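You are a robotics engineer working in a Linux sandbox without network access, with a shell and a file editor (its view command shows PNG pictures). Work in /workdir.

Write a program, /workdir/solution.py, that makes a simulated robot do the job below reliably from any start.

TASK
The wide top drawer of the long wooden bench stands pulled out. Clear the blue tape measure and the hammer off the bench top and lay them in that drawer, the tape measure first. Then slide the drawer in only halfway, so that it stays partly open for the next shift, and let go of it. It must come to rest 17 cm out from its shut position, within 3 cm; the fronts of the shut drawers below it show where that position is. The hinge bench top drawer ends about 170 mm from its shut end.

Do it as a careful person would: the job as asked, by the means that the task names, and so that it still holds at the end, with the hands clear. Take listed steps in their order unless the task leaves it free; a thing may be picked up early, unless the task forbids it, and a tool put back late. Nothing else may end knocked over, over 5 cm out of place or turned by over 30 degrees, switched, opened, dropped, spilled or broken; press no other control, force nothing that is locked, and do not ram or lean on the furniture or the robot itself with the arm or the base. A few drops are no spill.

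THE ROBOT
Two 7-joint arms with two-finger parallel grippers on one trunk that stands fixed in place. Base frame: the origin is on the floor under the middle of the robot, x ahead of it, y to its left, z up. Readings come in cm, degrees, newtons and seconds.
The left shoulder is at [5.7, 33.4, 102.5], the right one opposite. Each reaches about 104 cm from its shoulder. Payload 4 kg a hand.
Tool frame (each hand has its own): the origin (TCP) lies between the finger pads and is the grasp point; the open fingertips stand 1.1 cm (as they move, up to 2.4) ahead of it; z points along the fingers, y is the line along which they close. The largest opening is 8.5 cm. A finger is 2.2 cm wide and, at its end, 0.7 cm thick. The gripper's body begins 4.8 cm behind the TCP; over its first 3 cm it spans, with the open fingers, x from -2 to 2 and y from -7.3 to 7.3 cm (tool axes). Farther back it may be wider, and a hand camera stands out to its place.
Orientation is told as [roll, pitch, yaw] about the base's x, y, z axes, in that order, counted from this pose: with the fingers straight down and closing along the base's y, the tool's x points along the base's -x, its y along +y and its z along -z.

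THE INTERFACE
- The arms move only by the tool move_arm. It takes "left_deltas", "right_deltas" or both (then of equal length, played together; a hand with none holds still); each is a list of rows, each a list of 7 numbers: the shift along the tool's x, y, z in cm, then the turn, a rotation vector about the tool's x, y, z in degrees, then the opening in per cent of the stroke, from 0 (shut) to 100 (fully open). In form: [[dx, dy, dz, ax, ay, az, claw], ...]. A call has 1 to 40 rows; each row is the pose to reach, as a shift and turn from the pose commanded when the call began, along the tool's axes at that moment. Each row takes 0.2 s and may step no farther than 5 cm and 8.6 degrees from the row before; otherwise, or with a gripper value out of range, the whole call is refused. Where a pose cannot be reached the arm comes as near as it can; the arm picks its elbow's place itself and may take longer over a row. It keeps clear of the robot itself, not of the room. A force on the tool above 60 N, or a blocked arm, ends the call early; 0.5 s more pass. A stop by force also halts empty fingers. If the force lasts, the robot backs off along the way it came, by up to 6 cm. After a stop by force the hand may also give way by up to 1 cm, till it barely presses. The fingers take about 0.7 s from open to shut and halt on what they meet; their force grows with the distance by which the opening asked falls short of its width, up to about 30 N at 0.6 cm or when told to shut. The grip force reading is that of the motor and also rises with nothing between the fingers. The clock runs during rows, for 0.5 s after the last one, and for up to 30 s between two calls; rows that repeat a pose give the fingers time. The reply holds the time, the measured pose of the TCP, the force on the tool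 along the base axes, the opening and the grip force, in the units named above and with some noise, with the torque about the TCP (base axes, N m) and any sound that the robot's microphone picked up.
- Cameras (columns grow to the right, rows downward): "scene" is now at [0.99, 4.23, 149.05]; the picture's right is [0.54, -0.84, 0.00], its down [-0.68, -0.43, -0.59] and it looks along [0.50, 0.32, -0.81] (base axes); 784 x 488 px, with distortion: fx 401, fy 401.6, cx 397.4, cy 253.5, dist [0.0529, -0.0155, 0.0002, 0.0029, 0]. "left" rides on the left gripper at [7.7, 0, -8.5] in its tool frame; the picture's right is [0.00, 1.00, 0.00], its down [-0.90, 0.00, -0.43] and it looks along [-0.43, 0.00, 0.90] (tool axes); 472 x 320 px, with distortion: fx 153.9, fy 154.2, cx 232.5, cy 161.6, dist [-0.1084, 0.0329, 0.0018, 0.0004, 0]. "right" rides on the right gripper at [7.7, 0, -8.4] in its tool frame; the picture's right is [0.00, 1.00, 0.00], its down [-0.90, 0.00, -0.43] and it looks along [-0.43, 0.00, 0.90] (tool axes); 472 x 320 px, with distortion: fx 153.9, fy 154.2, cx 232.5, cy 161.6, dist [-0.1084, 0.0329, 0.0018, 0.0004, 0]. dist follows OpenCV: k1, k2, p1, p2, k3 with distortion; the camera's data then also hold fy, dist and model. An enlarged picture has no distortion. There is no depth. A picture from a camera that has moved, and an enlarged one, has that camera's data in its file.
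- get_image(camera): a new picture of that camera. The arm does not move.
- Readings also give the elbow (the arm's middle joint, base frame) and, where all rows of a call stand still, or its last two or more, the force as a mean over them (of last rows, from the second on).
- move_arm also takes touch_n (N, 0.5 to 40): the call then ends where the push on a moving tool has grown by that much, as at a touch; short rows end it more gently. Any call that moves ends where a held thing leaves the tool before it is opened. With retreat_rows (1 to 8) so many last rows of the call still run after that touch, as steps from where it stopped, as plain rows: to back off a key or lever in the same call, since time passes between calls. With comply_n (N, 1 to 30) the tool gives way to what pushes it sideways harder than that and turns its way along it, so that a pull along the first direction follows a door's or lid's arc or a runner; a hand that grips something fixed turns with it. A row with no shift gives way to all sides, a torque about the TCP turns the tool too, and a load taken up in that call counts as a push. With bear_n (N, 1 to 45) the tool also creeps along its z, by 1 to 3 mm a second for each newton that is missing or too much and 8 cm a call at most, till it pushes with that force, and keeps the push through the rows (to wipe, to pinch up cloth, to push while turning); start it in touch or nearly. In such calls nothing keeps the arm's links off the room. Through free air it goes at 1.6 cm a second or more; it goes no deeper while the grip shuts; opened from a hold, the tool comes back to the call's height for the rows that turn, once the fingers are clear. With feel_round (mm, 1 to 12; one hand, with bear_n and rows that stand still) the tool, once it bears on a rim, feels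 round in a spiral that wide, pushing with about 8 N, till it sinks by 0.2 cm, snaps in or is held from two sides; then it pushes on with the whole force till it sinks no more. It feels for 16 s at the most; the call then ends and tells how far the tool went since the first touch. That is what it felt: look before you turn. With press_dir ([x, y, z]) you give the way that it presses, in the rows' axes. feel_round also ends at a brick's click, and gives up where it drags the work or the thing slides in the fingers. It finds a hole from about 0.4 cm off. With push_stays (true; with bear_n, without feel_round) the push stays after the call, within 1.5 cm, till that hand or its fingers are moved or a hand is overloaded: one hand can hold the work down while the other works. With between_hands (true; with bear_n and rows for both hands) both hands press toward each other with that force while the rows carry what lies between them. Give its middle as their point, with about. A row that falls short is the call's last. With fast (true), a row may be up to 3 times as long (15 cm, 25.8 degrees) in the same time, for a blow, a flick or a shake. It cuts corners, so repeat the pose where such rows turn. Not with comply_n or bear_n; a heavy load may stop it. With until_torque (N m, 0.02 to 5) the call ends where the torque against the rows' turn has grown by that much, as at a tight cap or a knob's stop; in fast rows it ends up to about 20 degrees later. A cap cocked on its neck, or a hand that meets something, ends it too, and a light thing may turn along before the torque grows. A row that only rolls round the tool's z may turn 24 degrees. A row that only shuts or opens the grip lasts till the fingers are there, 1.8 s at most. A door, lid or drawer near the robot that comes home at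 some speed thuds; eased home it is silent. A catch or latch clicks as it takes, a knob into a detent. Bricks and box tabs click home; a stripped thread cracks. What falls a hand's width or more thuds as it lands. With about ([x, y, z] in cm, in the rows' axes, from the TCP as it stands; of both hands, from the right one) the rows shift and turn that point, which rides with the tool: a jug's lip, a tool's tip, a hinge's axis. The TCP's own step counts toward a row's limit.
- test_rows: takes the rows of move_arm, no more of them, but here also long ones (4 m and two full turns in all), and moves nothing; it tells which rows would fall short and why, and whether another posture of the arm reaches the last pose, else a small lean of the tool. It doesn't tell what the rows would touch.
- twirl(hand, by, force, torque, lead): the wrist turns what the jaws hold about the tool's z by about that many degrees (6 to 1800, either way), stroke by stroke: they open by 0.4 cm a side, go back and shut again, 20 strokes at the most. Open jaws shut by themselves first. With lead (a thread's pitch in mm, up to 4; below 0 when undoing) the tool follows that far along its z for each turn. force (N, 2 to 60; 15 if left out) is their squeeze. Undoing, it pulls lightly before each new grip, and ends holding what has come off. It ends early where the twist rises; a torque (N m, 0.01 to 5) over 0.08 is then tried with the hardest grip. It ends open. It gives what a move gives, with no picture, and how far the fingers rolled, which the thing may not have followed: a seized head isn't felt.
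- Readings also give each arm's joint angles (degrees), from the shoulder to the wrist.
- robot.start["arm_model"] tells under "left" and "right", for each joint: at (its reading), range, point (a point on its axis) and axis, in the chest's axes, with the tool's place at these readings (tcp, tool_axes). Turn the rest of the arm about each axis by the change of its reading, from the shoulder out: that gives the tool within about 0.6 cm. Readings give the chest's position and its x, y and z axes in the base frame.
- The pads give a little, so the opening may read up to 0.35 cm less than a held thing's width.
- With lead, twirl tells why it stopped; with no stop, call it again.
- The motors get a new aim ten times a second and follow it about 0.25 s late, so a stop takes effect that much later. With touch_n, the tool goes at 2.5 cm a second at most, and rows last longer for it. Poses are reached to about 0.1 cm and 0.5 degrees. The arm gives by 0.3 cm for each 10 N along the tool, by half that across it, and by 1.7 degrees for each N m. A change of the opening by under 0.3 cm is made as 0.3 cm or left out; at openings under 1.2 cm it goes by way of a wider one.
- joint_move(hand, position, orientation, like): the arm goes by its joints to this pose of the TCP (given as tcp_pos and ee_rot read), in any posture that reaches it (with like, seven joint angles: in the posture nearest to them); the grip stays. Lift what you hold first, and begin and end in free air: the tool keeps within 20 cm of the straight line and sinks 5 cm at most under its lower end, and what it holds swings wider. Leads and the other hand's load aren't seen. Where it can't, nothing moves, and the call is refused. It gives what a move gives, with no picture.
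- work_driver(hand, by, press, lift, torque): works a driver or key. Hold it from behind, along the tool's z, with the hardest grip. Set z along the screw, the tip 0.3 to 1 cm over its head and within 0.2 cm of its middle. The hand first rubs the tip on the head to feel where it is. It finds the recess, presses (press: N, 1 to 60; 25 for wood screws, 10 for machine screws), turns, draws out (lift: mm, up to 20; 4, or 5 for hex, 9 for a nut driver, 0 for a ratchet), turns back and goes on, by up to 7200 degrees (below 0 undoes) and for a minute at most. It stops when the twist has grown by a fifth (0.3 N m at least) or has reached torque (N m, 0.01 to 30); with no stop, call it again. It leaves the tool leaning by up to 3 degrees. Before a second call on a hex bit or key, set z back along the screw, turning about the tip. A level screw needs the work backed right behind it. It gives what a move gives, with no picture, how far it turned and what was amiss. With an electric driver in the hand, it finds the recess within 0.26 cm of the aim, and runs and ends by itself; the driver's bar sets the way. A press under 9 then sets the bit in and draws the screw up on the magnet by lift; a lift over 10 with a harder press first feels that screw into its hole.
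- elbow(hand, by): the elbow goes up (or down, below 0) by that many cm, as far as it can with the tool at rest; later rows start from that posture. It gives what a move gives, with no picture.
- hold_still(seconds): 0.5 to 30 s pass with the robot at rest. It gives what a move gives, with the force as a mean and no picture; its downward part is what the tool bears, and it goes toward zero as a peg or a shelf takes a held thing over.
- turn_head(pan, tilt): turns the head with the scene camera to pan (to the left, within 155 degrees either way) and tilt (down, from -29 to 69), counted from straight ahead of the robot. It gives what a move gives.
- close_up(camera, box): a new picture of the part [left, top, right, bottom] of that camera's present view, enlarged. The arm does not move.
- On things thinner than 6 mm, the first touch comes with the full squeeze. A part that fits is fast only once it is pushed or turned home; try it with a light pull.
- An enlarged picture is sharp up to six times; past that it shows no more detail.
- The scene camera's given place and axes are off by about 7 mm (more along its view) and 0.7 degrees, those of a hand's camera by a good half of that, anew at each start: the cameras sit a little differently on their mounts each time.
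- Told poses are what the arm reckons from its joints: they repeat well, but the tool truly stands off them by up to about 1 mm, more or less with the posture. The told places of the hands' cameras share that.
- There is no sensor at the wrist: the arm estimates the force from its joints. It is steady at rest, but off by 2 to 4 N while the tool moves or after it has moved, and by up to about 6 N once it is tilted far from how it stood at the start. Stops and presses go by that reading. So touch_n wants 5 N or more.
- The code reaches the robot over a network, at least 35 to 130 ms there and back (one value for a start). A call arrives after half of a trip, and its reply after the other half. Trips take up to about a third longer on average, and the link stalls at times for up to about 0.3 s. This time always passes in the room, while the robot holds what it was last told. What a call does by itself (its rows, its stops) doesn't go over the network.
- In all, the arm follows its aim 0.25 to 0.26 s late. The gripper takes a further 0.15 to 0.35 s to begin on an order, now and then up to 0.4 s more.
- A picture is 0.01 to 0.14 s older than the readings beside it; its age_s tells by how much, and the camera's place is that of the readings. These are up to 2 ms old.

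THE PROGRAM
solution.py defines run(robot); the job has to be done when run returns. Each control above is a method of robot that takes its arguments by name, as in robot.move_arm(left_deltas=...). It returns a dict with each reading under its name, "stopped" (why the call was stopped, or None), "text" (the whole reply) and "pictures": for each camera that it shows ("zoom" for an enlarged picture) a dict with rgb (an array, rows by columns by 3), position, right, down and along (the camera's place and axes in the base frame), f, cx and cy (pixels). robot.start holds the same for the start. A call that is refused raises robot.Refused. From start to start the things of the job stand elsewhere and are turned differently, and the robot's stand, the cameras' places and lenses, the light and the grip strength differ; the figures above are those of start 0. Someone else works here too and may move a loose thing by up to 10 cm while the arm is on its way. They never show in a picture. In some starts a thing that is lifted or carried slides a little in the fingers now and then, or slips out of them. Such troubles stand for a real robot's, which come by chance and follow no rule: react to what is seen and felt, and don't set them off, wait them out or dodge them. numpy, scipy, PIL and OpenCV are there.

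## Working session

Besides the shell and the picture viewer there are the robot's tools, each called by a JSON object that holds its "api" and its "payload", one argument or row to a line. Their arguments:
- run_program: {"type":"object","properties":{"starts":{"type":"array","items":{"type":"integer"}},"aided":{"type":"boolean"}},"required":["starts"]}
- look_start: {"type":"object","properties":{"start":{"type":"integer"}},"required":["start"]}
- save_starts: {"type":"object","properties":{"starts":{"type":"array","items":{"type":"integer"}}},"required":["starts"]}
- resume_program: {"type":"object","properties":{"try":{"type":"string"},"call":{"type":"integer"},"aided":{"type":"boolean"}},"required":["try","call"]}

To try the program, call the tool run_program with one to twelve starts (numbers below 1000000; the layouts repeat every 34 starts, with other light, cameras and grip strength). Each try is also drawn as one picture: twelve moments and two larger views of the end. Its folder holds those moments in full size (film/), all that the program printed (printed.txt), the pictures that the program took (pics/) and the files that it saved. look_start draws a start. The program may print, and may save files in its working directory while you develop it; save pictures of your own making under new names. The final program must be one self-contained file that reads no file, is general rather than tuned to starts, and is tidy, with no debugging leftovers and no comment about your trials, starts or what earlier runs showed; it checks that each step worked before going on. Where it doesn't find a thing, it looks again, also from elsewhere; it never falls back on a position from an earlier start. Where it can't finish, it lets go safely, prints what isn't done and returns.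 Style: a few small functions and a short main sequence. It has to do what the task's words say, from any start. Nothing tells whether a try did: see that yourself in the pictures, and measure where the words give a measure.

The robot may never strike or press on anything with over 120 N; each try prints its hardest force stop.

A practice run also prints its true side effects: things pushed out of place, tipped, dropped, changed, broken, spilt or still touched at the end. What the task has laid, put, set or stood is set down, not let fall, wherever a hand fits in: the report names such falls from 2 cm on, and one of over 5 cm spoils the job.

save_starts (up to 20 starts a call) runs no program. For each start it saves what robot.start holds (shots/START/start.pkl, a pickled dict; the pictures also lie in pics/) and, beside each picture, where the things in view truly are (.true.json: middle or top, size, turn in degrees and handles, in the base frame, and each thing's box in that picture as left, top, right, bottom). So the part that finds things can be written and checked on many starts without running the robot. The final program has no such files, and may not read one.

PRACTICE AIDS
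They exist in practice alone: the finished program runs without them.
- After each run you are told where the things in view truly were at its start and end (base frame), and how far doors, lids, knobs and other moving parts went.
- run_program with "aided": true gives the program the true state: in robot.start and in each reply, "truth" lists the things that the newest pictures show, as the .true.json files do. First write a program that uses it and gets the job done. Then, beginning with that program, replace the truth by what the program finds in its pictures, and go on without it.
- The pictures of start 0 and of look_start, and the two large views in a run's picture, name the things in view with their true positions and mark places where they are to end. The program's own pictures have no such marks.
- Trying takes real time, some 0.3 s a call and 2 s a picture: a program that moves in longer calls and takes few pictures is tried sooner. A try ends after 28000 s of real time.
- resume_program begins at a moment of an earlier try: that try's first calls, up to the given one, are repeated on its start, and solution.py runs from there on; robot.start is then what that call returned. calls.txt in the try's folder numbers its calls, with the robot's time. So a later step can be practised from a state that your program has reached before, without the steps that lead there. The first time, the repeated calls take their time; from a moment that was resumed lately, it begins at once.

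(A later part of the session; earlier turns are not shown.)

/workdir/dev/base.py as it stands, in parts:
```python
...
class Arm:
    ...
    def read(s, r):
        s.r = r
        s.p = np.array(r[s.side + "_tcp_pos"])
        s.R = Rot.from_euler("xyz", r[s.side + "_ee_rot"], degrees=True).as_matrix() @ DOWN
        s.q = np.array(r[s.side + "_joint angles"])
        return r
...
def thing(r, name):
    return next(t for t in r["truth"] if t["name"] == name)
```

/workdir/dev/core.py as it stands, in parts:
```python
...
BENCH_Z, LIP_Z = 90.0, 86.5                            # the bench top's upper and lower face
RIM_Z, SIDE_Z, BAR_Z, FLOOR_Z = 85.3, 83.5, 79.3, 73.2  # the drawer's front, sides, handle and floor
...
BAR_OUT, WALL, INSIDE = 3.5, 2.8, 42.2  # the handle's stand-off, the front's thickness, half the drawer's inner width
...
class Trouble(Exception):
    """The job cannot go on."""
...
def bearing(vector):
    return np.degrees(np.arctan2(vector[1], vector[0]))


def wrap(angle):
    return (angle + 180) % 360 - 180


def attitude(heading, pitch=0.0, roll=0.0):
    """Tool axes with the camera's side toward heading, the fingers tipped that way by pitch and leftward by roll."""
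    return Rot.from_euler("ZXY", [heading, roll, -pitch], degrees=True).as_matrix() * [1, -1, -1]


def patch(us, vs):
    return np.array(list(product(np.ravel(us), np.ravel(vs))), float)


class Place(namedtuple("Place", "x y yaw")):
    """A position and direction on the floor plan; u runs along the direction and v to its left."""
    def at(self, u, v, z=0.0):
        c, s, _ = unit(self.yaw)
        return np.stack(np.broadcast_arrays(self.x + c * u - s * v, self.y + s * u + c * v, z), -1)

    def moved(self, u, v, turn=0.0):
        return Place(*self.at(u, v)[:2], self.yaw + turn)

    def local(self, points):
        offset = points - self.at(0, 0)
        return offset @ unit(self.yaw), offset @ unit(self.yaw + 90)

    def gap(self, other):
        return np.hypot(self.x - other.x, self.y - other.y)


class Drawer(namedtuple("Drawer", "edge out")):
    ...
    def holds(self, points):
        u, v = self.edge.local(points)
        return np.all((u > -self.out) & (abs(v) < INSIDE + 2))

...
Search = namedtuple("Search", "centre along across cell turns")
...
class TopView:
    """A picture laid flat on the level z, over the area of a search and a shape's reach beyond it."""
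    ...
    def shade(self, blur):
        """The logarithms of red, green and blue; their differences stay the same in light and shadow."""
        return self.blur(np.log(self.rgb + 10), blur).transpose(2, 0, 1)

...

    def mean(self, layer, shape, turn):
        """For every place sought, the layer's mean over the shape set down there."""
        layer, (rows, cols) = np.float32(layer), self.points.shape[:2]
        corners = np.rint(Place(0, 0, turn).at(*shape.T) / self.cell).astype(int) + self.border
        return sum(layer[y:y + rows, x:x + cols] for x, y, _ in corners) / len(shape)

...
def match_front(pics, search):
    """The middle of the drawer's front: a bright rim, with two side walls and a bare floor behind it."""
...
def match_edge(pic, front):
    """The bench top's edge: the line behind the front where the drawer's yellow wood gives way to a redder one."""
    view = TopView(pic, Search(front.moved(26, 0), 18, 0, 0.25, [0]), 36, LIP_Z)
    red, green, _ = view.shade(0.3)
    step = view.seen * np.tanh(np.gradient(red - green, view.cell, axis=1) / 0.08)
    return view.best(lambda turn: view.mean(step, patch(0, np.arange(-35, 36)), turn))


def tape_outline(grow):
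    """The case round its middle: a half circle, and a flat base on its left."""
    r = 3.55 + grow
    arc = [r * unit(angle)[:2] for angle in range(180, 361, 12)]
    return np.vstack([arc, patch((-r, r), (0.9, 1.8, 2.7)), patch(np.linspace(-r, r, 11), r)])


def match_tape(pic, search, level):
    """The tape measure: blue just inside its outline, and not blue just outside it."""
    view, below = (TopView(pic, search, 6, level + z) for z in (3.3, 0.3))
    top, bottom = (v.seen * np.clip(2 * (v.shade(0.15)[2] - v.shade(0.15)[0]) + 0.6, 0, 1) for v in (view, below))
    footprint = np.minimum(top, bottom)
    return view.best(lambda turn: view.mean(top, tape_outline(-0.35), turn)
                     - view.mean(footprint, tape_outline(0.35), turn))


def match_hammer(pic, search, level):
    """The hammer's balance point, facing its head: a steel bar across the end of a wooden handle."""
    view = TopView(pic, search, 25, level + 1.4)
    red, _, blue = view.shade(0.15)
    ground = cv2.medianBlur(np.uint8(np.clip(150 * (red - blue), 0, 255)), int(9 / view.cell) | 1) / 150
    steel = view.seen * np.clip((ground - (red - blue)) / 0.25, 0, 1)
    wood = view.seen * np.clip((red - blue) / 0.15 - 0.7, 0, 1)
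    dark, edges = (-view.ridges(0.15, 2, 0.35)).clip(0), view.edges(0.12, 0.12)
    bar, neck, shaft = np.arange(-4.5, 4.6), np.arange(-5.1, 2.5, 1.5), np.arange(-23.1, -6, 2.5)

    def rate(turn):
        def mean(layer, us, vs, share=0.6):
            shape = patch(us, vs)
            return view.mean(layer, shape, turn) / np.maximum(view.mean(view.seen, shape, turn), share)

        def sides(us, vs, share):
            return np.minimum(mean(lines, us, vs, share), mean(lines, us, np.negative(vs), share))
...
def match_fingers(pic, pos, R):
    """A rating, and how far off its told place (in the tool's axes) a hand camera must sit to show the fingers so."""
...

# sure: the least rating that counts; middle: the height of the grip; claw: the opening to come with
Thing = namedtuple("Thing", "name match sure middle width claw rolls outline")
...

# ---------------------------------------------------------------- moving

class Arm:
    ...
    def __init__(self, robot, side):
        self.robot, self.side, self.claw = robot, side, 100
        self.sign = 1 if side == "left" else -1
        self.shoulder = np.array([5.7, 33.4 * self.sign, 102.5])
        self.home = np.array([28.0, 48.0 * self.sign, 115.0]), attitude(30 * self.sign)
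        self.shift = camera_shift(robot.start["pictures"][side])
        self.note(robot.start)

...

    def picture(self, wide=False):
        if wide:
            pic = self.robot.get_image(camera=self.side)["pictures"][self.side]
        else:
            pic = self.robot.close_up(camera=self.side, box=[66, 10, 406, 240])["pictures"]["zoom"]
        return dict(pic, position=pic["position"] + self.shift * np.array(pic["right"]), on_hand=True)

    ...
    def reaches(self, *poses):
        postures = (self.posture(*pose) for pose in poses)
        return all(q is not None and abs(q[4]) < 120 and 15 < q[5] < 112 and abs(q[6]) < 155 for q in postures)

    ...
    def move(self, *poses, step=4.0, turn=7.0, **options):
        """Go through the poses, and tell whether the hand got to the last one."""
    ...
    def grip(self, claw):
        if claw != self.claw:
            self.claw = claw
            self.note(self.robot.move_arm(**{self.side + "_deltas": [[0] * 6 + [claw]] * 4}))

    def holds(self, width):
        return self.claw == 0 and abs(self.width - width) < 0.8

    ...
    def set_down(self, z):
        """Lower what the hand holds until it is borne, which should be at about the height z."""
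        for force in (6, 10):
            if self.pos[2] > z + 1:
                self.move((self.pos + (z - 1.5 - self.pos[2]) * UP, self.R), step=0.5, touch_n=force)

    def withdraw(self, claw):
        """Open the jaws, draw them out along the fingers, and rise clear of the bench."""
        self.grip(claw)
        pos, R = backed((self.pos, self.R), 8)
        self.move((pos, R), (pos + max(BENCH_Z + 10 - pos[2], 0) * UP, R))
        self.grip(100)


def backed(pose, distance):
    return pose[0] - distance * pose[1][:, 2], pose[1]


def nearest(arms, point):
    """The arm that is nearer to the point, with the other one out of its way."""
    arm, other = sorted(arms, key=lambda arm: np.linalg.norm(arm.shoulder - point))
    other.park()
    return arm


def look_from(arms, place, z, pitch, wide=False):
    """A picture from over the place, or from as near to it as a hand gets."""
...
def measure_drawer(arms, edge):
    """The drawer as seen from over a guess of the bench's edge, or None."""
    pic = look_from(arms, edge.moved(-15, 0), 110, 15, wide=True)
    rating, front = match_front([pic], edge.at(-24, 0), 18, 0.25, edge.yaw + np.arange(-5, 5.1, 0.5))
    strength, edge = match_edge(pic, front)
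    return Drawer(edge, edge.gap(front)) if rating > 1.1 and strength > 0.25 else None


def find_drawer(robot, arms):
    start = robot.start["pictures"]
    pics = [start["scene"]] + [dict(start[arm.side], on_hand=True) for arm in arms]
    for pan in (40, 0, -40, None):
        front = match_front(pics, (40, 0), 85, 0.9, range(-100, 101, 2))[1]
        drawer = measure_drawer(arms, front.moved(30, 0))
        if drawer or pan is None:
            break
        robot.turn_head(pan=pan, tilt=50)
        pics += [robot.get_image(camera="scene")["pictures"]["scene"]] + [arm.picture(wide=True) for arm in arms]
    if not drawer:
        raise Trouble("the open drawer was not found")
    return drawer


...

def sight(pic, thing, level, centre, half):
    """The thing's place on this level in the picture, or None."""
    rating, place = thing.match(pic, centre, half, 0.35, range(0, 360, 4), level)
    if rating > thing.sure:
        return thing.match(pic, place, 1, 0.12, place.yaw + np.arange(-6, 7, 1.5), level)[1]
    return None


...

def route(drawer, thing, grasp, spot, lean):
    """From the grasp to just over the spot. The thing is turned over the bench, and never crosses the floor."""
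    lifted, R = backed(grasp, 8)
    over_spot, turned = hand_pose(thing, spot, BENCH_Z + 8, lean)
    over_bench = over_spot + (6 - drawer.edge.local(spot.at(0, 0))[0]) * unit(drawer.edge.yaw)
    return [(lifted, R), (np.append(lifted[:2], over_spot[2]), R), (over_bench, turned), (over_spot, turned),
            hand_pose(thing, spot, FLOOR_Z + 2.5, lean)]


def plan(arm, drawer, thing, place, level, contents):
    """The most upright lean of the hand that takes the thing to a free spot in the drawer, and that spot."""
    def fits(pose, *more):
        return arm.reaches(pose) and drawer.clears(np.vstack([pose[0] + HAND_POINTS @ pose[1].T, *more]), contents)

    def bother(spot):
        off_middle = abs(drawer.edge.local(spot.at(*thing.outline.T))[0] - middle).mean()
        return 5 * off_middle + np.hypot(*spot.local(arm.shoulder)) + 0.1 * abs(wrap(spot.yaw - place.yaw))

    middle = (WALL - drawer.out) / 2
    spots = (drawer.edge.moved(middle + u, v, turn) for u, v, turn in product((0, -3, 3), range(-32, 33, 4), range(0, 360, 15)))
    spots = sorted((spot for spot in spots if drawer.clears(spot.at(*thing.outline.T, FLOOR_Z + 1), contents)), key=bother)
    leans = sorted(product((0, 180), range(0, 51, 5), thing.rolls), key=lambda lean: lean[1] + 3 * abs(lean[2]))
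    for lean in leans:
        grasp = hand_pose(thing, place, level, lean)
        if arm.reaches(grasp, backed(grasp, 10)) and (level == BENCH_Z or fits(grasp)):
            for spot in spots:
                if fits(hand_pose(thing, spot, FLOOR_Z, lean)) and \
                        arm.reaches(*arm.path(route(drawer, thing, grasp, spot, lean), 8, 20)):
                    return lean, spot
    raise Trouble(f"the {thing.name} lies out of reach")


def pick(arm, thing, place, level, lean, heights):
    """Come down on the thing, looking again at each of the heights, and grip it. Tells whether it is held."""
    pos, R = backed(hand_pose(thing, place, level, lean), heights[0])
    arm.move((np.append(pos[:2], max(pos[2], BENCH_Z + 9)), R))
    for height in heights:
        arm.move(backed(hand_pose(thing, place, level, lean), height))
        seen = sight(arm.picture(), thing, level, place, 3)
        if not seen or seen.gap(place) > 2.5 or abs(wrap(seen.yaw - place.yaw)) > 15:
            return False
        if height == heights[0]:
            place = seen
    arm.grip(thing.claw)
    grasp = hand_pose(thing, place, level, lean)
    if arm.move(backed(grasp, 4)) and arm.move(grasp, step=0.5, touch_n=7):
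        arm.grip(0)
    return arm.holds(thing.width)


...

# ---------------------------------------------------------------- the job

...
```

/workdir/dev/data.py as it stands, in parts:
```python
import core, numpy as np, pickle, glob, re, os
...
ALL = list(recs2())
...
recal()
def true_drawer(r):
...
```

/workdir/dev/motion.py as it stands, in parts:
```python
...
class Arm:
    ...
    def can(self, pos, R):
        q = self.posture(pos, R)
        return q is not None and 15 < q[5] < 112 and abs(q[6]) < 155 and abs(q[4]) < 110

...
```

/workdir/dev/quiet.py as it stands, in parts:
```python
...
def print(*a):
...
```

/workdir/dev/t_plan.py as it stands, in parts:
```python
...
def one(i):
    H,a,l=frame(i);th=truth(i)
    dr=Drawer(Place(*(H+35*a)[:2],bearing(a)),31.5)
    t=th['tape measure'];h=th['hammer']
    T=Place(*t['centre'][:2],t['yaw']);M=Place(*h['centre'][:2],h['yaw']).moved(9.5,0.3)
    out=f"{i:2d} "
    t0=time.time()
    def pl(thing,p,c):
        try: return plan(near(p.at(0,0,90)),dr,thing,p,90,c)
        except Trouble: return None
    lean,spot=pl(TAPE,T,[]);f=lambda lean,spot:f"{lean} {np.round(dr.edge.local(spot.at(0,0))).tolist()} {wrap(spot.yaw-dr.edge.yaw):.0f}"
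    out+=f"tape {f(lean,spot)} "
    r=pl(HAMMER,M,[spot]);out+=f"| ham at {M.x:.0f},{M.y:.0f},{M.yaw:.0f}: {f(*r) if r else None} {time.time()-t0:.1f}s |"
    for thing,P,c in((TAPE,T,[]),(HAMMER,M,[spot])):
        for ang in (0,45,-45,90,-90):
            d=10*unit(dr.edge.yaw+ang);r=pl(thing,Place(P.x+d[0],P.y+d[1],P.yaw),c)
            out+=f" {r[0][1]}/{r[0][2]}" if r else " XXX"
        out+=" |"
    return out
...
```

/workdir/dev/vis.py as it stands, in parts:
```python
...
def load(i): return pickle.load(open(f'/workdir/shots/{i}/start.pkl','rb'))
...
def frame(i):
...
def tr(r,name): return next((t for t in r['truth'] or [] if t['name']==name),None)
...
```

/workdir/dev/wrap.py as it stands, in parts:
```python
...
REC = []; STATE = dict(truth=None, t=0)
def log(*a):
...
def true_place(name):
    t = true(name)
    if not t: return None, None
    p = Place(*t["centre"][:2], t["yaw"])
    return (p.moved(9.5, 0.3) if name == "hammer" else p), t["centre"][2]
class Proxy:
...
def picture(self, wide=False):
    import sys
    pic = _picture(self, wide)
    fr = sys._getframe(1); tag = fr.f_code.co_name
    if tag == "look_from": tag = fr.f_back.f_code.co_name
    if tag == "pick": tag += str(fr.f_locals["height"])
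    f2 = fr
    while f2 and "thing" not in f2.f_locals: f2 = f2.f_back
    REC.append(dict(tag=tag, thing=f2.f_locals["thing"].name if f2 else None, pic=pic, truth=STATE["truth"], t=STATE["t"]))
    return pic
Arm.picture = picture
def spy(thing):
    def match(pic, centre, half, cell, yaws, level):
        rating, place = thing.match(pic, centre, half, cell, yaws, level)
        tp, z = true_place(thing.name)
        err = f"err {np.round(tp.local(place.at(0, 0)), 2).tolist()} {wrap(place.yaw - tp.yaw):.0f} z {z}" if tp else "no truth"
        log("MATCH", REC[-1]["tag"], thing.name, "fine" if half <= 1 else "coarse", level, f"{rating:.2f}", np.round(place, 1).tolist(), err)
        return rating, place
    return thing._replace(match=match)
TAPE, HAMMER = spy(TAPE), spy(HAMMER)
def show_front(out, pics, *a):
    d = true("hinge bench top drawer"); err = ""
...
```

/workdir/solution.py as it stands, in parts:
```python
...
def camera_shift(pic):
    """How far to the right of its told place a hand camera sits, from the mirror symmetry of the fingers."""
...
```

```bash
cd /workdir/dev; cat exp6.py; for d in 026_start17 027_start22 028_start17 025_start4; do echo == $d; cat ../runs/$d/printed.txt | cut -c1-220 | head -30; done
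```

```text
def ham(robot):
    for cam in ("left", "scene"):
        h = next((t for t in robot.get_image(camera=cam)["truth"] if t["name"] == "hammer"), None)
        if h: return h
def run(robot):
    global camera_shift
    camera_shift = lambda pic: 0.0
    robot.start.setdefault("pictures", {}).update(left=None, right=None)
    arm = Arm(robot, "left"); arm.claw = 65
    for off, deeper, pitch, roll in CASES:
        h = ham(robot)
        if h["centre"][2] < 90: print("gone"); return
        place = Place(*h["centre"][:2], h["yaw"]).moved(off, 0.3)
        pos, R = hand_pose(HAMMER, place, 90, (0, pitch, roll)); pos = pos + deeper * R[:, 2]
        arm.move(backed((pos, R), 6), (pos, R), step=2); arm.grip(0)
        f = robot.hold_still(seconds=0.5)["left_force"]
        A = (np.array([70, 32, pos[2] + 8]), attitude(-15, pitch, roll)); B = (np.array([68, 48, pos[2] + 8]), attitude(-75, pitch, roll))
        out = [f"z{arm.pos[2] - pos[2]:.2f} F{f[2]}"]
        for k in range(9):
            poses = [(arm.pos + 8 * UP, arm.R), A] if k == 0 else [(A, B)[k % 2]]
            arm.move(*poses, step=2, turn=5)
            if not arm.holds(2.4): out.append("DROP"); break
            if k % 2 == 0:
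                h = ham(robot); c, g = np.array(h["centre"]), np.array(h["handles"][0])
                rise = (c[2] - 0.3 - g[2]) / 7
                out.append(f"{arm.width} t{np.degrees(np.arcsin(rise)):.0f} c{c[2] - 0.3 + rise * off - arm.pos[2]:.1f}")
        else:
            arm.set_down(pos[2] + 0.5)
        print(off, deeper, pitch, roll, " | ".join(out))
        arm.grip(65); arm.move((arm.pos + 7 * UP, arm.R))
== 026_start17
9.0 0.35 10 0 z0.00 F0.2 | 2.39 t0 c-1.3 | DROP
9.0 0.35 10 0 z-0.03 F-1.1 | 2.39 t0 c-1.3 | 2.37 t2 c-1.6 | 2.37 t2 c-1.9 | 2.37 t2 c-1.9 | 2.37 t2 c-2.0
9.0 0.35 10 0 z0.01 F0.0 | 2.39 t0 c-1.4 | 2.39 t1 c-1.6 | 2.39 t1 c-2.3 | 2.39 t1 c-2.2 | 2.28 t-53 c-3.5
9.0 0.35 10 0 z0.04 F-0.9 | 2.39 t1 c-1.3 | 2.32 t2 c-2.3 | DROP
9.0 0.35 0 15 z-0.00 F0.5 | 2.44 t0 c-1.6 | 2.44 t0 c-1.6 | 2.44 t0 c-1.6 | 2.44 t0 c-1.6 | 2.44 t0 c-1.7
9.0 0.35 0 15 z-0.03 F1.2 | 2.44 t0 c-1.5 | 2.39 t0 c-1.7 | 2.32 t0 c-1.6 | 2.32 t1 c-1.4 | 2.32 t0 c-1.7
9.0 0.35 0 15 z-0.04 F1.0 | 2.44 t0 c-1.5 | 2.44 t0 c-1.5 | 2.39 t0 c-1.6 | 2.39 t0 c-1.7 | 2.37 t0 c-1.6
9.0 0.55 10 0 z0.10 F1.3 | 2.39 t0 c-1.2 | 2.39 t0 c-1.1 | 2.39 t1 c-1.4 | 2.37 t2 c-2.0 | 2.37 t2 c-2.0
9.0 0.55 10 0 z0.13 F2.3 | 2.39 t0 c-1.2 | 2.39 t2 c-1.4 | DROP
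9.0 0.55 10 0 z0.10 F1.1 | 2.39 t-2 c-1.2 | 2.39 t-2 c-1.0 | 2.39 t-2 c-1.5 | 2.39 t0 c-1.5 | 2.39 t-2 c-1.9
== 027_start22
9.0 0.35 10 0 z0.10 F1.0 | 2.4 t-1 c-1.5 | 2.4 t-1 c-1.4 | 2.4 t0 c-1.7 | DROP
9.0 0.35 10 0 z0.09 F-0.1 | 2.4 t1 c-1.4 | 2.4 t2 c-1.3 | 2.37 t2 c-2.2 | 2.37 t2 c-2.1 | 2.37 t2 c-2.2
9.0 0.35 10 0 z0.12 F0.6 | 2.4 t0 c-1.5 | 2.4 t2 c-1.6 | 2.4 t1 c-1.7 | 2.37 t3 c-1.8 | 2.28 t-55 c-3.8
9.0 0.35 10 0 z0.10 F1.5 | 2.4 t2 c-1.7 | 2.4 t2 c-1.6 | 2.4 t2 c-1.5 | 2.4 t2 c-1.4 | 2.37 t3 c-1.8
9.0 0.35 0 15 z0.02 F-0.1 | 2.43 t1 c-1.6 | 2.43 t1 c-1.6 | 2.43 t1 c-1.6 | 2.43 t1 c-1.6 | 2.43 t0 c-1.8
9.0 0.35 0 15 z-0.00 F-0.9 | 2.43 t1 c-1.5 | 2.43 t1 c-1.5 | 2.43 t1 c-1.5 | 2.43 t0 c-1.6 | 2.43 t1 c-1.6
9.0 0.35 0 15 z0.04 F-0.6 | 2.43 t1 c-1.6 | 2.43 t0 c-1.7 | 2.43 t1 c-1.5 | 2.43 t0 c-1.7 | 2.43 t1 c-1.7
9.0 0.55 10 0 z0.27 F2.7 | 2.4 t0 c-1.3 | 2.4 t0 c-1.6 | 2.4 t1 c-1.4 | 2.4 t1 c-1.7 | 2.37 t1 c-1.9
9.0 0.55 10 0 z0.27 F0.5 | DROP
9.0 0.55 10 0 z0.27 F3.5 | 2.4 t0 c-1.6 | 2.4 t1 c-1.5 | 2.4 t1 c-1.5 | 2.4 t2 c-2.0 | DROP
== 028_start17
9.0 0.4 0 0 z0.01 F0.4 | 2.39 t0 c-1.0 | 2.37 t0 c-1.4 | 2.37 t0 c-1.3 | 2.37 t0 c-1.7 | 2.37 t0 c-1.6
9.0 0.4 10 15 z-0.01 F-0.8 | 2.44 t1 c-1.6 | 2.48 t2 c-1.8 | 2.44 t3 c-1.6 | 2.44 t2 c-1.8 | 2.44 t3 c-1.7
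9.0 0.4 0 -15 z0.03 F-0.3 | 2.44 t0 c-1.7 | 2.44 t0 c-1.6 | 2.44 t0 c-1.7 | 2.44 t1 c-1.5 | 2.44 t0 c-1.6
9.0 0.4 10 7 z-0.01 F-1.1 | 2.44 t2 c-1.4 | 2.39 t2 c-2.1 | 2.39 t2 c-2.1 | DROP
9.0 0.4 0 0 z0.14 F0.8 | DROP
9.0 0.4 10 15 z0.01 F-0.9 | DROP
9.0 0.4 0 -15 z8.25 F-1.0 | DROP
9.0 0.4 10 7 z0.03 F-0.1 | 2.44 t0 c-1.6 | 2.44 t0 c-1.5 | 2.39 t2 c-2.1 | DROP
9.0 0.4 0 0 z0.08 F0.5 | 2.39 t1 c-1.1 | 2.39 t0 c-1.2 | 2.37 t1 c-1.3 | 2.37 t1 c-1.4 | 2.37 t1 c-1.6
9.0 0.4 10 15 z-0.06 F-0.7 | 2.44 t1 c-1.6 | 2.44 t0 c-1.7 | 2.48 t5 c-1.7 | 2.48 t5 c-1.9 | 2.44 t6 c-1.7
9.0 0.4 0 -15 z0.02 F1.1 | 2.44 t1 c-1.5 | 2.44 t0 c-1.8 | 2.44 t0 c-1.7 | 2.44 t1 c-1.6 | 2.39 t2 c-2.1
9.0 0.4 10 7 z0.01 F-0.4 | 2.44 t0 c-1.5 | 2.44 t0 c-1.5 | 2.44 t1 c-1.4 | 2.44 t0 c-1.6 | 2.44 t1 c-1.6
9.0 0.4 0 0 z0.00 F-1.1 | 2.39 t0 c-1.2 | 2.39 t0 c-1.2 | 2.37 t1 c-1.5 | 2.32 t-3 c-1.6 | 2.32 t-7 c-1.6
9.0 0.4 10 15 z-0.09 F-0.7 | 2.44 t1 c-1.5 | 2.44 t0 c-1.6 | 2.48 t1 c-1.6 | 2.44 t2 c-1.7 | 2.44 t2 c-1.7
9.0 0.4 0 -15 z0.01 F-0.8 | 2.44 t0 c-1.6 | 2.44 t0 c-1.7 | 2.44 t0 c-1.7 | 2.39 t1 c-1.7 | 2.39 t0 c-1.7
9.0 0.4 10 7 z-0.07 F0.1 | 2.44 t0 c-1.4 | 2.44 t0 c-1.5 | 2.44 t0 c-1.4 | 2.44 t0 c-1.5 | 2.44 t1 c-1.5
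== 025_start4
{'name': 'hammer', 'centre': [45.4, 59.2, 74.8], 'size': [31.0, 10.6, 3.1], 'yaw': -91.0, 'tilt': 0, 'foot_top_z': [73.2, 76.3], 'handles': [[45.5, 66.2, 74.5]]} [45.6  50.16 75.66] 2.42 [1.5, -1.4, 2.1]
5 [45.42 50.24 80.38] 2.42 {'name': 'hammer', 'centre': [45.4, 59.3, 79.5], 'size': [31.0, 10.6, 3.1], 'yaw': -90.0, 'tilt': 0, 'foot_top_z': [77.9, 81.1], 'handles': [[45.5, 66.3, 79.2]]}
{'name': 'hammer', 'centre': [46.2, 59.1, 74.8], 'size': [31.0, 10.6, 3.1], 'yaw': -91.0, 'tilt': 0, 'foot_top_z': [73.2, 76.3], 'handles': [[46.4, 66.1, 74.5]]} [46.41 50.18 75.66] 2.42 [0.2, -1.5, 1.4]
5 [46.28 50.08 80.54] 2.42 {'name': 'hammer', 'centre': [46.4, 59.0, 79.6], 'size': [31.0, 10.6, 3.1], 'yaw': -91.0, 'tilt': 0, 'foot_top_z': [78.0, 81.2], 'handles': [[46.5, 66.0, 79.3]]}
down [46.4  50.09 75.63]
```

```bash
cd /workdir/dev; python3 - <<'EOF'
s=open('core.py').read()
def rep(a,b):
    global s
    assert s.count(a)==1,(s.count(a),a)
    s=s.replace(a,b)
def between(a,b,new):
    global s
    i=s.index(a); j=s.index(b,i); s=s[:i]+new+s[j:]

rep('''    def mean(self, layer, shape, turn):
        """For every''','''    def coolness(self, surround):
        """How much bluer each spot is than the wood round it."""
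        red, _, blue = self.shade(0.15)
        ground = cv2.medianBlur(np.uint8(np.clip(150 * (red - blue), 0, 255)), int(surround / self.cell) | 1) / 150
        return self.seen * (ground - (red - blue))

    def mean(self, layer, shape, turn):
        """For every''')
between('''    view, below = (TopView(pic, search, 6''','''    footprint =''','''    view, below = (TopView(pic, search, 9, level + z) for z in (3.3, 0.3))
    top, bottom = (np.clip((each.coolness(16) - 0.1) / 0.6, 0, 1) for each in (view, below))
''')
between('''    ground = cv2.medianBlur(np.uint8(np.clip(150 * (red - blue), 0, 255)), int(9''','''    dark, edges =''','''    wood = view.seen * np.clip((red - blue) / 0.15 - 0.7, 0, 1)
    steel = np.clip(view.coolness(9) / 0.25, 0, 1)
''')
between('# sure: the least','# ---------------------------------------------------------------- moving','''# sure, faint: a rating that settles a search, and one that still counts where the thing is expected
# middle: the height of the grip; claw: the opening to come with; rolls: sideways leans of the hand, the best first
Thing = namedtuple("Thing", "name match sure faint middle width claw rolls outline")
TAPE = Thing("tape measure", match_tape, 0.5, 0.45, 1.7, 7.1, 100, (0,), tape_outline(0.5))
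HAMMER = Thing("hammer", match_hammer, 0.17, 0.025, 1.3, 2.4, 65, (15, -15, 20, -20, 25, -25, 0),
               np.vstack([patch(np.arange(-24.5, 3.5, 3), (-1.6, 1.6)), patch((3.4, 6.5), (-5.4, 0, 5.4))]))


''')
rep('''        self.shift = camera_shift(robot.start["pictures"][side])
''','''        self.camera_fit = 0.5, (0, 0, 0)
''')
rep('''        return dict(pic, position=pic["position"] + self.shift * np.array(pic["right"]), on_hand=True)''',
'''            self.camera_fit = max(self.camera_fit, match_fingers(pic, self.pos, self.R))
        return dict(pic, position=pic["position"] + self.R @ self.camera_fit[1], on_hand=True)''')
rep('''    def picture(self, wide=False):
''','''    def picture(self, wide=False):
        """A picture from the hand's camera, with the camera's place put right by the best view of the fingers."""
''')
rep("abs(q[4]) < 120","abs(q[4]) < 110")
rep('''            if self.pos[2] > z + 1:''','''            if self.pos[2] > z + 1 and self.width > 0.5:''')
rep('''    rating, front = match_front([pic], edge.at(-24, 0), 18, 0.25, edge.yaw + np.arange(-5, 5.1, 0.5))''',
'''    rating, front = match_front([pic], Search(edge.moved(-24, 0), 18, 18, 0.25, np.arange(-5, 5.1, 0.5)))''')
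rep('''match_front(pics, (40, 0), 85, 0.9, range(-100, 101, 2))[1]''','''match_front(pics, Search(Place(40, 0, 0), 85, 85, 0.9, range(-100, 101, 2)))[1]''')
between('def sight(','def route(','''def sightings(pic, drawer, thing):
    """The thing's best rating, place and level in a picture: on the bench top, and on the drawer's open floor."""
    u, v = drawer.edge.local(pic["position"])
    near, far = WALL + 3 - drawer.out, -u * (BENCH_Z - FLOOR_Z) / (pic["position"][2] - BENCH_Z)
    areas = {BENCH_Z: (drawer.edge.moved(22, v), 22, 50),
             FLOOR_Z: (drawer.edge.moved((near + far) / 2, 0), max(far - near, 0) / 2, INSIDE - 3)}
    for level, area in areas.items():
        rough = thing.match(pic, Search(*area, 0.35, range(0, 360, 4)), level)[1]
        yield *thing.match(pic, Search(rough, 1, 1, 0.12, np.arange(-6, 7, 1.5)), level), level


def seek(arms, drawer, thing, expected):
    """The thing's place and level, on the bench or in the drawer; the expected level is looked at first."""
    over_bench = [(-5, v, 115, 30) for v in (-20, 15, -50)]
    over_drawer = [(-18, -15, 105, 15), (-18, 15, 105, 15), (-30, -15, 102, 45)]
    views = (over_bench, over_drawer) if expected == BENCH_Z else (over_drawer, over_bench)
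    found = []
    for u, v, z, pitch in (view for pair in zip(*views) for view in pair):
        found += sightings(look_from(arms, drawer.edge.moved(u, v), z, pitch), drawer, thing)
        rating, place, level = max(found)
        if rating > thing.sure:
            break
    if rating < 0.7 * thing.sure:
        raise Trouble(f"the {thing.name} was not found")
    return place, level


def hand_pose(thing, place, level, lean):
    """The hand's pose for holding a thing that lies at this place, with the fingertips down at the ground."""
    turn, pitch, roll = lean
    R = attitude(place.yaw + turn, pitch, roll)
    gaps = thing.width, 0.085 * thing.claw
    height = max((1.1, gap / 2 + 0.7, np.sqrt(5.7**2 - (gap / 2 - 0.6)**2) - 3.3) @ abs(R[2]) for gap in gaps)
    return place.at(0, 0, level + thing.middle) + R[:, 2] * (height - thing.middle) / R[2, 2], R


''')
rep('''key=lambda lean: lean[1] + 3 * abs(lean[2]))''','''key=lambda lean: lean[1] + 8 * thing.rolls.index(lean[2]))''')
between('def pick(','# ---------------------------------------------------------------- the job','''def pick(arm, thing, place, level, lean, look):
    """Come down on the thing, look whether it is still there if asked to, and grip it. Tells whether it is held."""
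    grasp = hand_pose(thing, place, level, lean)
    pos, R = backed(grasp, 10)
    arm.move((np.append(pos[:2], max(pos[2], BENCH_Z + 9)), R), (pos, R), backed(grasp, 4.5))
    if look:
        rating, seen = thing.match(arm.picture(), Search(place, 3, 3, 0.12, [0]), level)
        if rating < thing.faint or seen.gap(place) > 2.5:
            return False
        grasp = hand_pose(thing, seen, level, lean)
    arm.grip(thing.claw)
    if arm.move(backed(grasp, 4), grasp, step=0.5, touch_n=7):
        arm.grip(0)
    return arm.holds(thing.width)


def stow(arms, drawer, thing, contents):
    """Lay the thing in the drawer, and return the place where it is then seen to lie."""
    expected, last, look = BENCH_Z, None, False
    for _ in range(10):
        place, level = seek(arms, drawer, thing, expected)
        if level == FLOOR_Z and drawer.holds(place.at(*thing.outline.T)):
            return place
        arm = nearest(arms, place.at(0, 0, level))
        lean, spot = plan(arm, drawer, thing, place, level, contents)
        look = not look or last.gap(place) > 1  # at an unmoved thing, every other try goes by the view from afar
        expected, last = BENCH_Z, place
        if pick(arm, thing, place, level, lean, look):
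            arm.move(*route(drawer, thing, (arm.pos, arm.R), spot, lean), step=2, turn=5)
            if arm.holds(thing.width):
                arm.set_down(hand_pose(thing, spot, FLOOR_Z, lean)[0][2])
                expected = FLOOR_Z
        arm.withdraw(thing.claw)
    raise Trouble(f"the {thing.name} could not be carried over")


''')
open('core.py','w').write(s)

s=open('wrap.py').read()
rep('p.moved(9.5, 0.3)','p.moved(9.0, 0)')
rep('''    if tag == "pick": tag += str(fr.f_locals["height"])''','''    if tag == "pick": tag += "4.5"''')
rep('''t=STATE["t"]))''','''t=STATE["t"], fit=self.camera_fit))''')
between('def spy(','TAPE, HAMMER = spy','''def spy(thing):
    def match(pic, search, level):
        rating, place = thing.match(pic, search, level)
        if search.cell < 0.3:
            tp, z = true_place(thing.name)
            err = f"err {np.round(tp.local(place.at(0, 0)), 2).tolist()} {wrap(place.yaw - tp.yaw):.0f} z {z}" if tp else "no truth"
            log("MATCH", REC[-1]["tag"], thing.name, level, f"{rating:.2f}", np.round(place, 1).tolist(), err, "cal", np.round([REC[-1]["fit"][0], *REC[-1]["fit"][1]], 2).tolist())
        return rating, place
    return thing._replace(match=match)
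''')
open('wrap.py','w').write(s)
EOF
sed -i 's/moved(9.5,0.3)/moved(9.0,0)/' t_plan.py; time python3 t_plan.py; python3 t_handle.py | tail -12
```

```text
 0 tape (180, 5, 0) [-17.0, -32.0] -120 | ham at 84,37,0: (0, 20, 15) [-11.0, -12.0] -75 0.3s | 25/0 20/0 20/0 10/0 0/0 | 35/15 30/15 30/15 20/15 20/15 |
 1 tape (0, 0, 0) [-14.0, -28.0] -120 | ham at 74,50,90: (180, 0, 15) [-14.0, 4.0] 105 0.2s | 5/0 5/0 0/0 0/0 0/0 | 10/-20 5/-20 10/-15 0/15 0/15 |
 2 tape (0, 0, 0) [-17.0, -28.0] -120 | ham at 80,29,-88: (0, 0, 15) [-11.0, -4.0] -90 0.2s | 15/0 10/0 5/0 0/0 0/0 | XXX 0/-25 0/-25 0/15 5/15 |
 3 tape (0, 0, 0) [-14.0, -20.0] -120 | ham at 68,46,-88: (0, 0, 15) [-11.0, 8.0] -75 0.2s | 0/0 0/0 0/0 0/0 0/0 | 0/15 0/15 0/15 0/15 0/15 |
 4 tape (0, 0, 0) [-17.0, -28.0] -120 | ham at 79,30,-11: (0, 10, 15) [-11.0, -4.0] -75 0.2s | 15/0 10/0 5/0 0/0 0/0 | 25/15 20/15 25/15 10/15 15/15 |
 5 tape (0, 0, 0) [-17.0, -28.0] -120 | ham at 79,28,-11: (0, 15, 15) [-11.0, 4.0] -75 0.3s | 15/0 10/0 5/0 0/0 0/0 | 25/15 20/15 25/15 10/15 15/15 |
 6 tape (0, 0, 0) [-17.0, -28.0] -120 | ham at 79,23,-12: (0, 15, 15) [-11.0, 4.0] -75 0.2s | 15/0 10/0 5/0 0/0 0/0 | 25/15 20/15 25/15 10/15 20/15 |
 7 tape (0, 0, 0) [-17.0, -28.0] -120 | ham at 79,33,3: (0, 15, 15) [-11.0, 4.0] -75 0.2s | 15/0 10/0 5/0 0/0 0/0 | 30/15 25/15 25/15 15/15 10/-15 |
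 8 tape (0, 0, 0) [-17.0, -28.0] -120 | ham at 78,34,-87: (0, 0, 15) [-11.0, -4.0] -90 0.2s | 15/0 10/0 5/0 0/0 0/0 | 0/-25 0/20 0/20 0/15 0/15 |
 9 tape (180, 10, 0) [-14.0, -32.0] -120 | ham at 65,-39,-44: (0, 0, 15) [-11.0, -12.0] -60 0.2s | 15/0 20/0 5/0 20/0 0/0 | 0/15 0/15 0/15 0/15 0/15 |
10 tape (0, 0, 0) [-17.0, -28.0] -120 | ham at 79,31,-91: (0, 0, 15) [-11.0, -8.0] -90 0.2s | 15/0 15/0 5/0 5/0 0/0 | 0/25 0/25 0/25 0/15 0/15 |
11 tape (0, 0, 0) [-14.0, -28.0] -120 | ham at 74,49,93: (180, 0, 15) [-14.0, 4.0] 105 0.3s | 5/0 5/0 0/0 0/0 0/0 | 0/-20 0/-20 0/15 0/15 0/15 |
12 tape (0, 0, 0) [-14.0, -28.0] -120 | ham at 73,50,89: (180, 0, 15) [-14.0, 4.0] 105 0.2s | 5/0 5/0 0/0 0/0 0/0 | 0/-20 10/-15 0/15 0/15 0/15 |
13 tape (0, 0, 0) [-14.0, -20.0] -120 | ham at 69,39,8: (0, 0, 15) [-11.0, 8.0] -75 0.2s | 0/0 0/0 0/0 0/0 0/0 | 15/15 10/15 15/15 0/15 5/15 |
14 tape (0, 0, 0) [-17.0, -28.0] -120 | ham at 79,21,-1: (0, 20, 15) [-11.0, -0.0] -60 0.2s | 15/0 10/0 5/0 0/0 0/0 | 30/15 25/15 30/15 15/15 15/-15 |
15 tape (180, 5, 0) [-17.0, -32.0] -120 | ham at 81,29,-90: (0, 0, 15) [-14.0, -12.0] -90 0.3s | 25/0 20/0 20/0 10/0 0/0 | XXX 0/25 XXX 0/15 15/15 |
16 tape (0, 0, 0) [-14.0, -28.0] -120 | ham at 72,53,92: (180, 0, 15) [-14.0, 4.0] 105 0.2s | 5/0 5/0 0/0 0/0 0/0 | 0/-20 15/-15 0/15 0/15 0/15 |
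17 tape (0, 0, 0) [-14.0, -28.0] -120 | ham at 74,28,-14: (0, 5, 15) [-11.0, -0.0] -75 0.2s | 5/0 5/0 0/0 0/0 0/0 | 20/15 15/15 15/15 5/15 10/15 |
18 tape (0, 0, 0) [-17.0, -28.0] -120 | ham at 77,22,-89: (0, 0, 15) [-11.0, -4.0] -90 0.2s | 15/0 10/0 5/0 0/0 0/0 | 0/-25 0/20 10/20 0/15 0/15 |
19 tape (0, 0, 0) [-17.0, -28.0] -120 | ham at 78,25,-89: (0, 0, 15) [-11.0, -4.0] -90 0.2s | 15/0 10/0 5/0 0/0 0/0 | XXX 0/20 15/20 0/15 0/15 |
20 tape (0, 0, 0) [-14.0, -20.0] -120 | ham at 68,32,-90: (0, 0, 15) [-11.0, 8.0] -75 0.2s | 0/0 0/0 0/0 0/0 0/0 | 0/15 0/15 0/15 0/15 0/15 |
21 tape (0, 0, 0) [-14.0, -28.0] -120 | ham at 73,28,-91: (0, 0, 15) [-11.0, -0.0] -75 0.2s | 5/0 5/0 0/0 0/0 0/0 | 0/20 0/15 0/15 0/15 0/15 |
22 tape (0, 0, 0) [-17.0, -28.0] -120 | ham at 80,27,-12: (0, 15, 15) [-11.0, 4.0] -75 0.2s | 15/0 10/0 5/0 0/0 0/0 | 30/15 20/15 25/15 10/15 15/15 |
23 tape (0, 0, 0) [-14.0, -28.0] -120 | ham at 73,53,90: (180, 0, 15) [-14.0, 4.0] 105 0.2s | 5/0 5/0 0/0 0/0 0/0 | 5/-20 20/-15 0/15 0/15 0/15 |
24 tape (0, 0, 0) [-17.0, -28.0] -120 | ham at 79,24,-84: (0, 0, 15) [-11.0, -0.0] -75 0.2s | 15/0 10/0 5/0 0/0 0/0 | 35/25 10/20 0/-25 0/15 5/15 |
25 tape (0, 0, 0) [-14.0, -28.0] -120 | ham at 73,32,-93: (0, 0, 15) [-11.0, -0.0] -75 0.2s | 5/0 5/0 0/0 0/0 0/0 | 0/20 0/15 0/15 0/15 0/15 |
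26 tape (180, 5, 0) [-17.0, -32.0] -120 | ham at 84,32,24: (0, 15, -15) [-14.0, -4.0] 105 0.2s | 25/0 20/0 20/0 10/0 0/0 | 35/-15 30/-15 30/-15 15/-15 15/-15 |
27 tape (0, 0, 0) [-14.0, -28.0] -120 | ham at 74,34,8: (0, 10, 15) [-11.0, -4.0] -60 0.2s | 5/0 5/0 0/0 0/0 0/0 | 25/15 20/15 20/15 10/15 5/-15 |
28 tape (0, 0, 0) [-14.0, -28.0] -120 | ham at 68,36,-165: (180, 5, 15) [-17.0, -12.0] -105 0.2s | 5/0 5/0 0/0 0/0 0/0 | 10/-15 15/15 5/-15 5/15 5/15 |
29 tape (0, 0, 0) [-17.0, -28.0] -120 | ham at 73,31,-165: (180, 10, 15) [-17.0, -8.0] -120 0.2s | 15/0 10/0 5/0 0/0 0/0 | 15/-15 20/15 10/-15 10/15 0/-15 |
30 tape (0, 0, 0) [-17.0, -28.0] -120 | ham at 73,31,-165: (180, 10, 15) [-17.0, -8.0] -120 0.2s | 15/0 10/0 5/0 0/0 0/0 | 15/-15 20/15 10/-15 10/15 0/-15 |
31 tape (0, 0, 0) [-17.0, -28.0] -120 | ham at 73,31,-165: (180, 10, 15) [-17.0, -8.0] -120 0.2s | 15/0 10/0 5/0 0/0 0/0 | 15/-15 20/15 10/-15 10/15 0/-15 |
32 tape (0, 0, 0) [-17.0, -28.0] -120 | ham at 73,31,-165: (180, 10, 15) [-17.0, -8.0] -120 0.2s | 15/0 10/0 5/0 0/0 0/0 | 15/-15 20/15 10/-15 10/15 0/-15 |
33 tape (0, 0, 0) [-17.0, -28.0] -120 | ham at 73,31,-165: (180, 10, 15) [-17.0, -8.0] -120 0.2s | 15/0 10/0 5/0 0/0 0/0 | 15/-15 20/15 10/-15 10/15 0/-15 |
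22 [25. 62.] ['l25', 'l35', 'l-35', 'l45', 'l-45', 'l65', 'l-65']
23 [20. 67.] ['l25', 'l35', 'l-35', 'l45', 'l-45', 'l55', 'l-55', 'l65', 'l-65']
24 [25. 62.] ['l25', 'l35', 'l-35', 'l45', 'l-45', 'l65', 'l-65']
25 [20. 67.] ['l25', 'l35', 'l-35', 'l45', 'l-45', 'l55', 'l-55', 'l65', 'l-65']
26 [30. 67.] ['l25', 'l35', 'l45', 'l-45', 'l55', 'l-55', 'l65', 'l-65']
27 [20. 67.] ['l25', 'l35', 'l-35', 'l45', 'l-45', 'l55', 'l-55', 'l65', 'l-65']
28 [20. 67.] ['l25', 'l35', 'l-35', 'l45', 'l-45', 'l55', 'l-55', 'l65', 'l-65']
29 [25. 62.] ['l25', 'l35', 'l-35', 'l45', 'l-45', 'l65', 'l-65']
30 [25. 62.] ['l25', 'l35', 'l-35', 'l45', 'l-45', 'l65', 'l-65']
31 [25. 62.] ['l25', 'l35', 'l-35', 'l45', 'l-45', 'l65', 'l-65']
32 [25. 62.] ['l25', 'l35', 'l-35', 'l45', 'l-45', 'l65', 'l-65']
33 [25. 62.] ['l25', 'l35', 'l-35', 'l45', 'l-45', 'l65', 'l-65']
real	0m27.867s
user	0m50.462s
sys	0m0.052s
```

```bash
cd /workdir/dev; cat > t_front.py <<'EOF'
from data import *
from vis import frame, load
from multiprocessing import Pool
import os
def one(i):
    st=load(i)['pictures']; H,a,l=frame(i%34); P=Place(*(H+3.5*a)[:2],bearing(a))
    pics=[st['scene']]+[dict(st[s],on_hand=True) for s in('left','right')]
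    s,f=match_front(pics,Search(Place(40,0,0),85,85,0.9,range(-100,101,2)))
    return i,s,*P.local(f.at(0,0)),f.yaw-P.yaw
def two(i):
    r=ALL[i]; d=tr(r,'hinge bench top drawer')
    if not d: return None
    ax=-np.array(d['axis']); P=Place(*(np.array(d['handles'][0])+3.5*ax)[:2],bearing(ax)); e=true_drawer(r).edge.moved(0.7,-0.9,1)
    s,f=match_front([r['pic']],Search(e.moved(-24,0),18,18,0.25,np.arange(-5,5.1,0.5)))
    s2,ed=match_edge(r['pic'],f)
    return i,s,s2,*P.local(f.at(0,0)),f.yaw-P.yaw,ed.gap(f)+1.5-d['now']
with Pool(2) as p:
    R=np.array([x for x in p.map(two,[i for i,r in enumerate(ALL) if r['tag']=='measure_drawer']) if x])
    print(len(R)); print(R.min(0).round(2),R.mean(0).round(2),R.max(0).round(2),sep='\n')
    R=np.array(p.map(one,sorted(int(x) for x in os.listdir('/workdir/shots'))))
    print(len(R)); print(R.min(0).round(2),R.mean(0).round(2),R.max(0).round(2),sep='\n')
    for r in R:
        if abs(r[2:]).max()>4: print(r.round(2))
EOF
time python3 t_front.py
```

```text
79
[ 0.    1.16  0.29 -0.82 -1.95 -1.   -1.  ]
[ 1.862e+02  1.800e+00  5.800e-01  2.000e-01 -1.800e-01  2.000e-02
 -3.000e-02]
[355.     2.13   0.73   0.69   1.07   1.     0.75]
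74
[ 0.    2.37 -1.3  -1.98  0.  ]
[40.89  3.35  0.22 -0.66  0.08]
[179.     4.68   8.2    0.5    1.  ]
[3.   2.37 7.3  0.   0.  ]
[13.    2.45  8.2   0.    0.  ]
real	0m35.766s
user	1m5.990s
sys	0m1.047s
```

```bash
cd /workdir/dev; cat core.py wrap.py > ../solution.py; python3 -c "import ast;ast.parse(open('../solution.py').read())"; awk 'length>120' core.py | wc -l
```

```text
3
```

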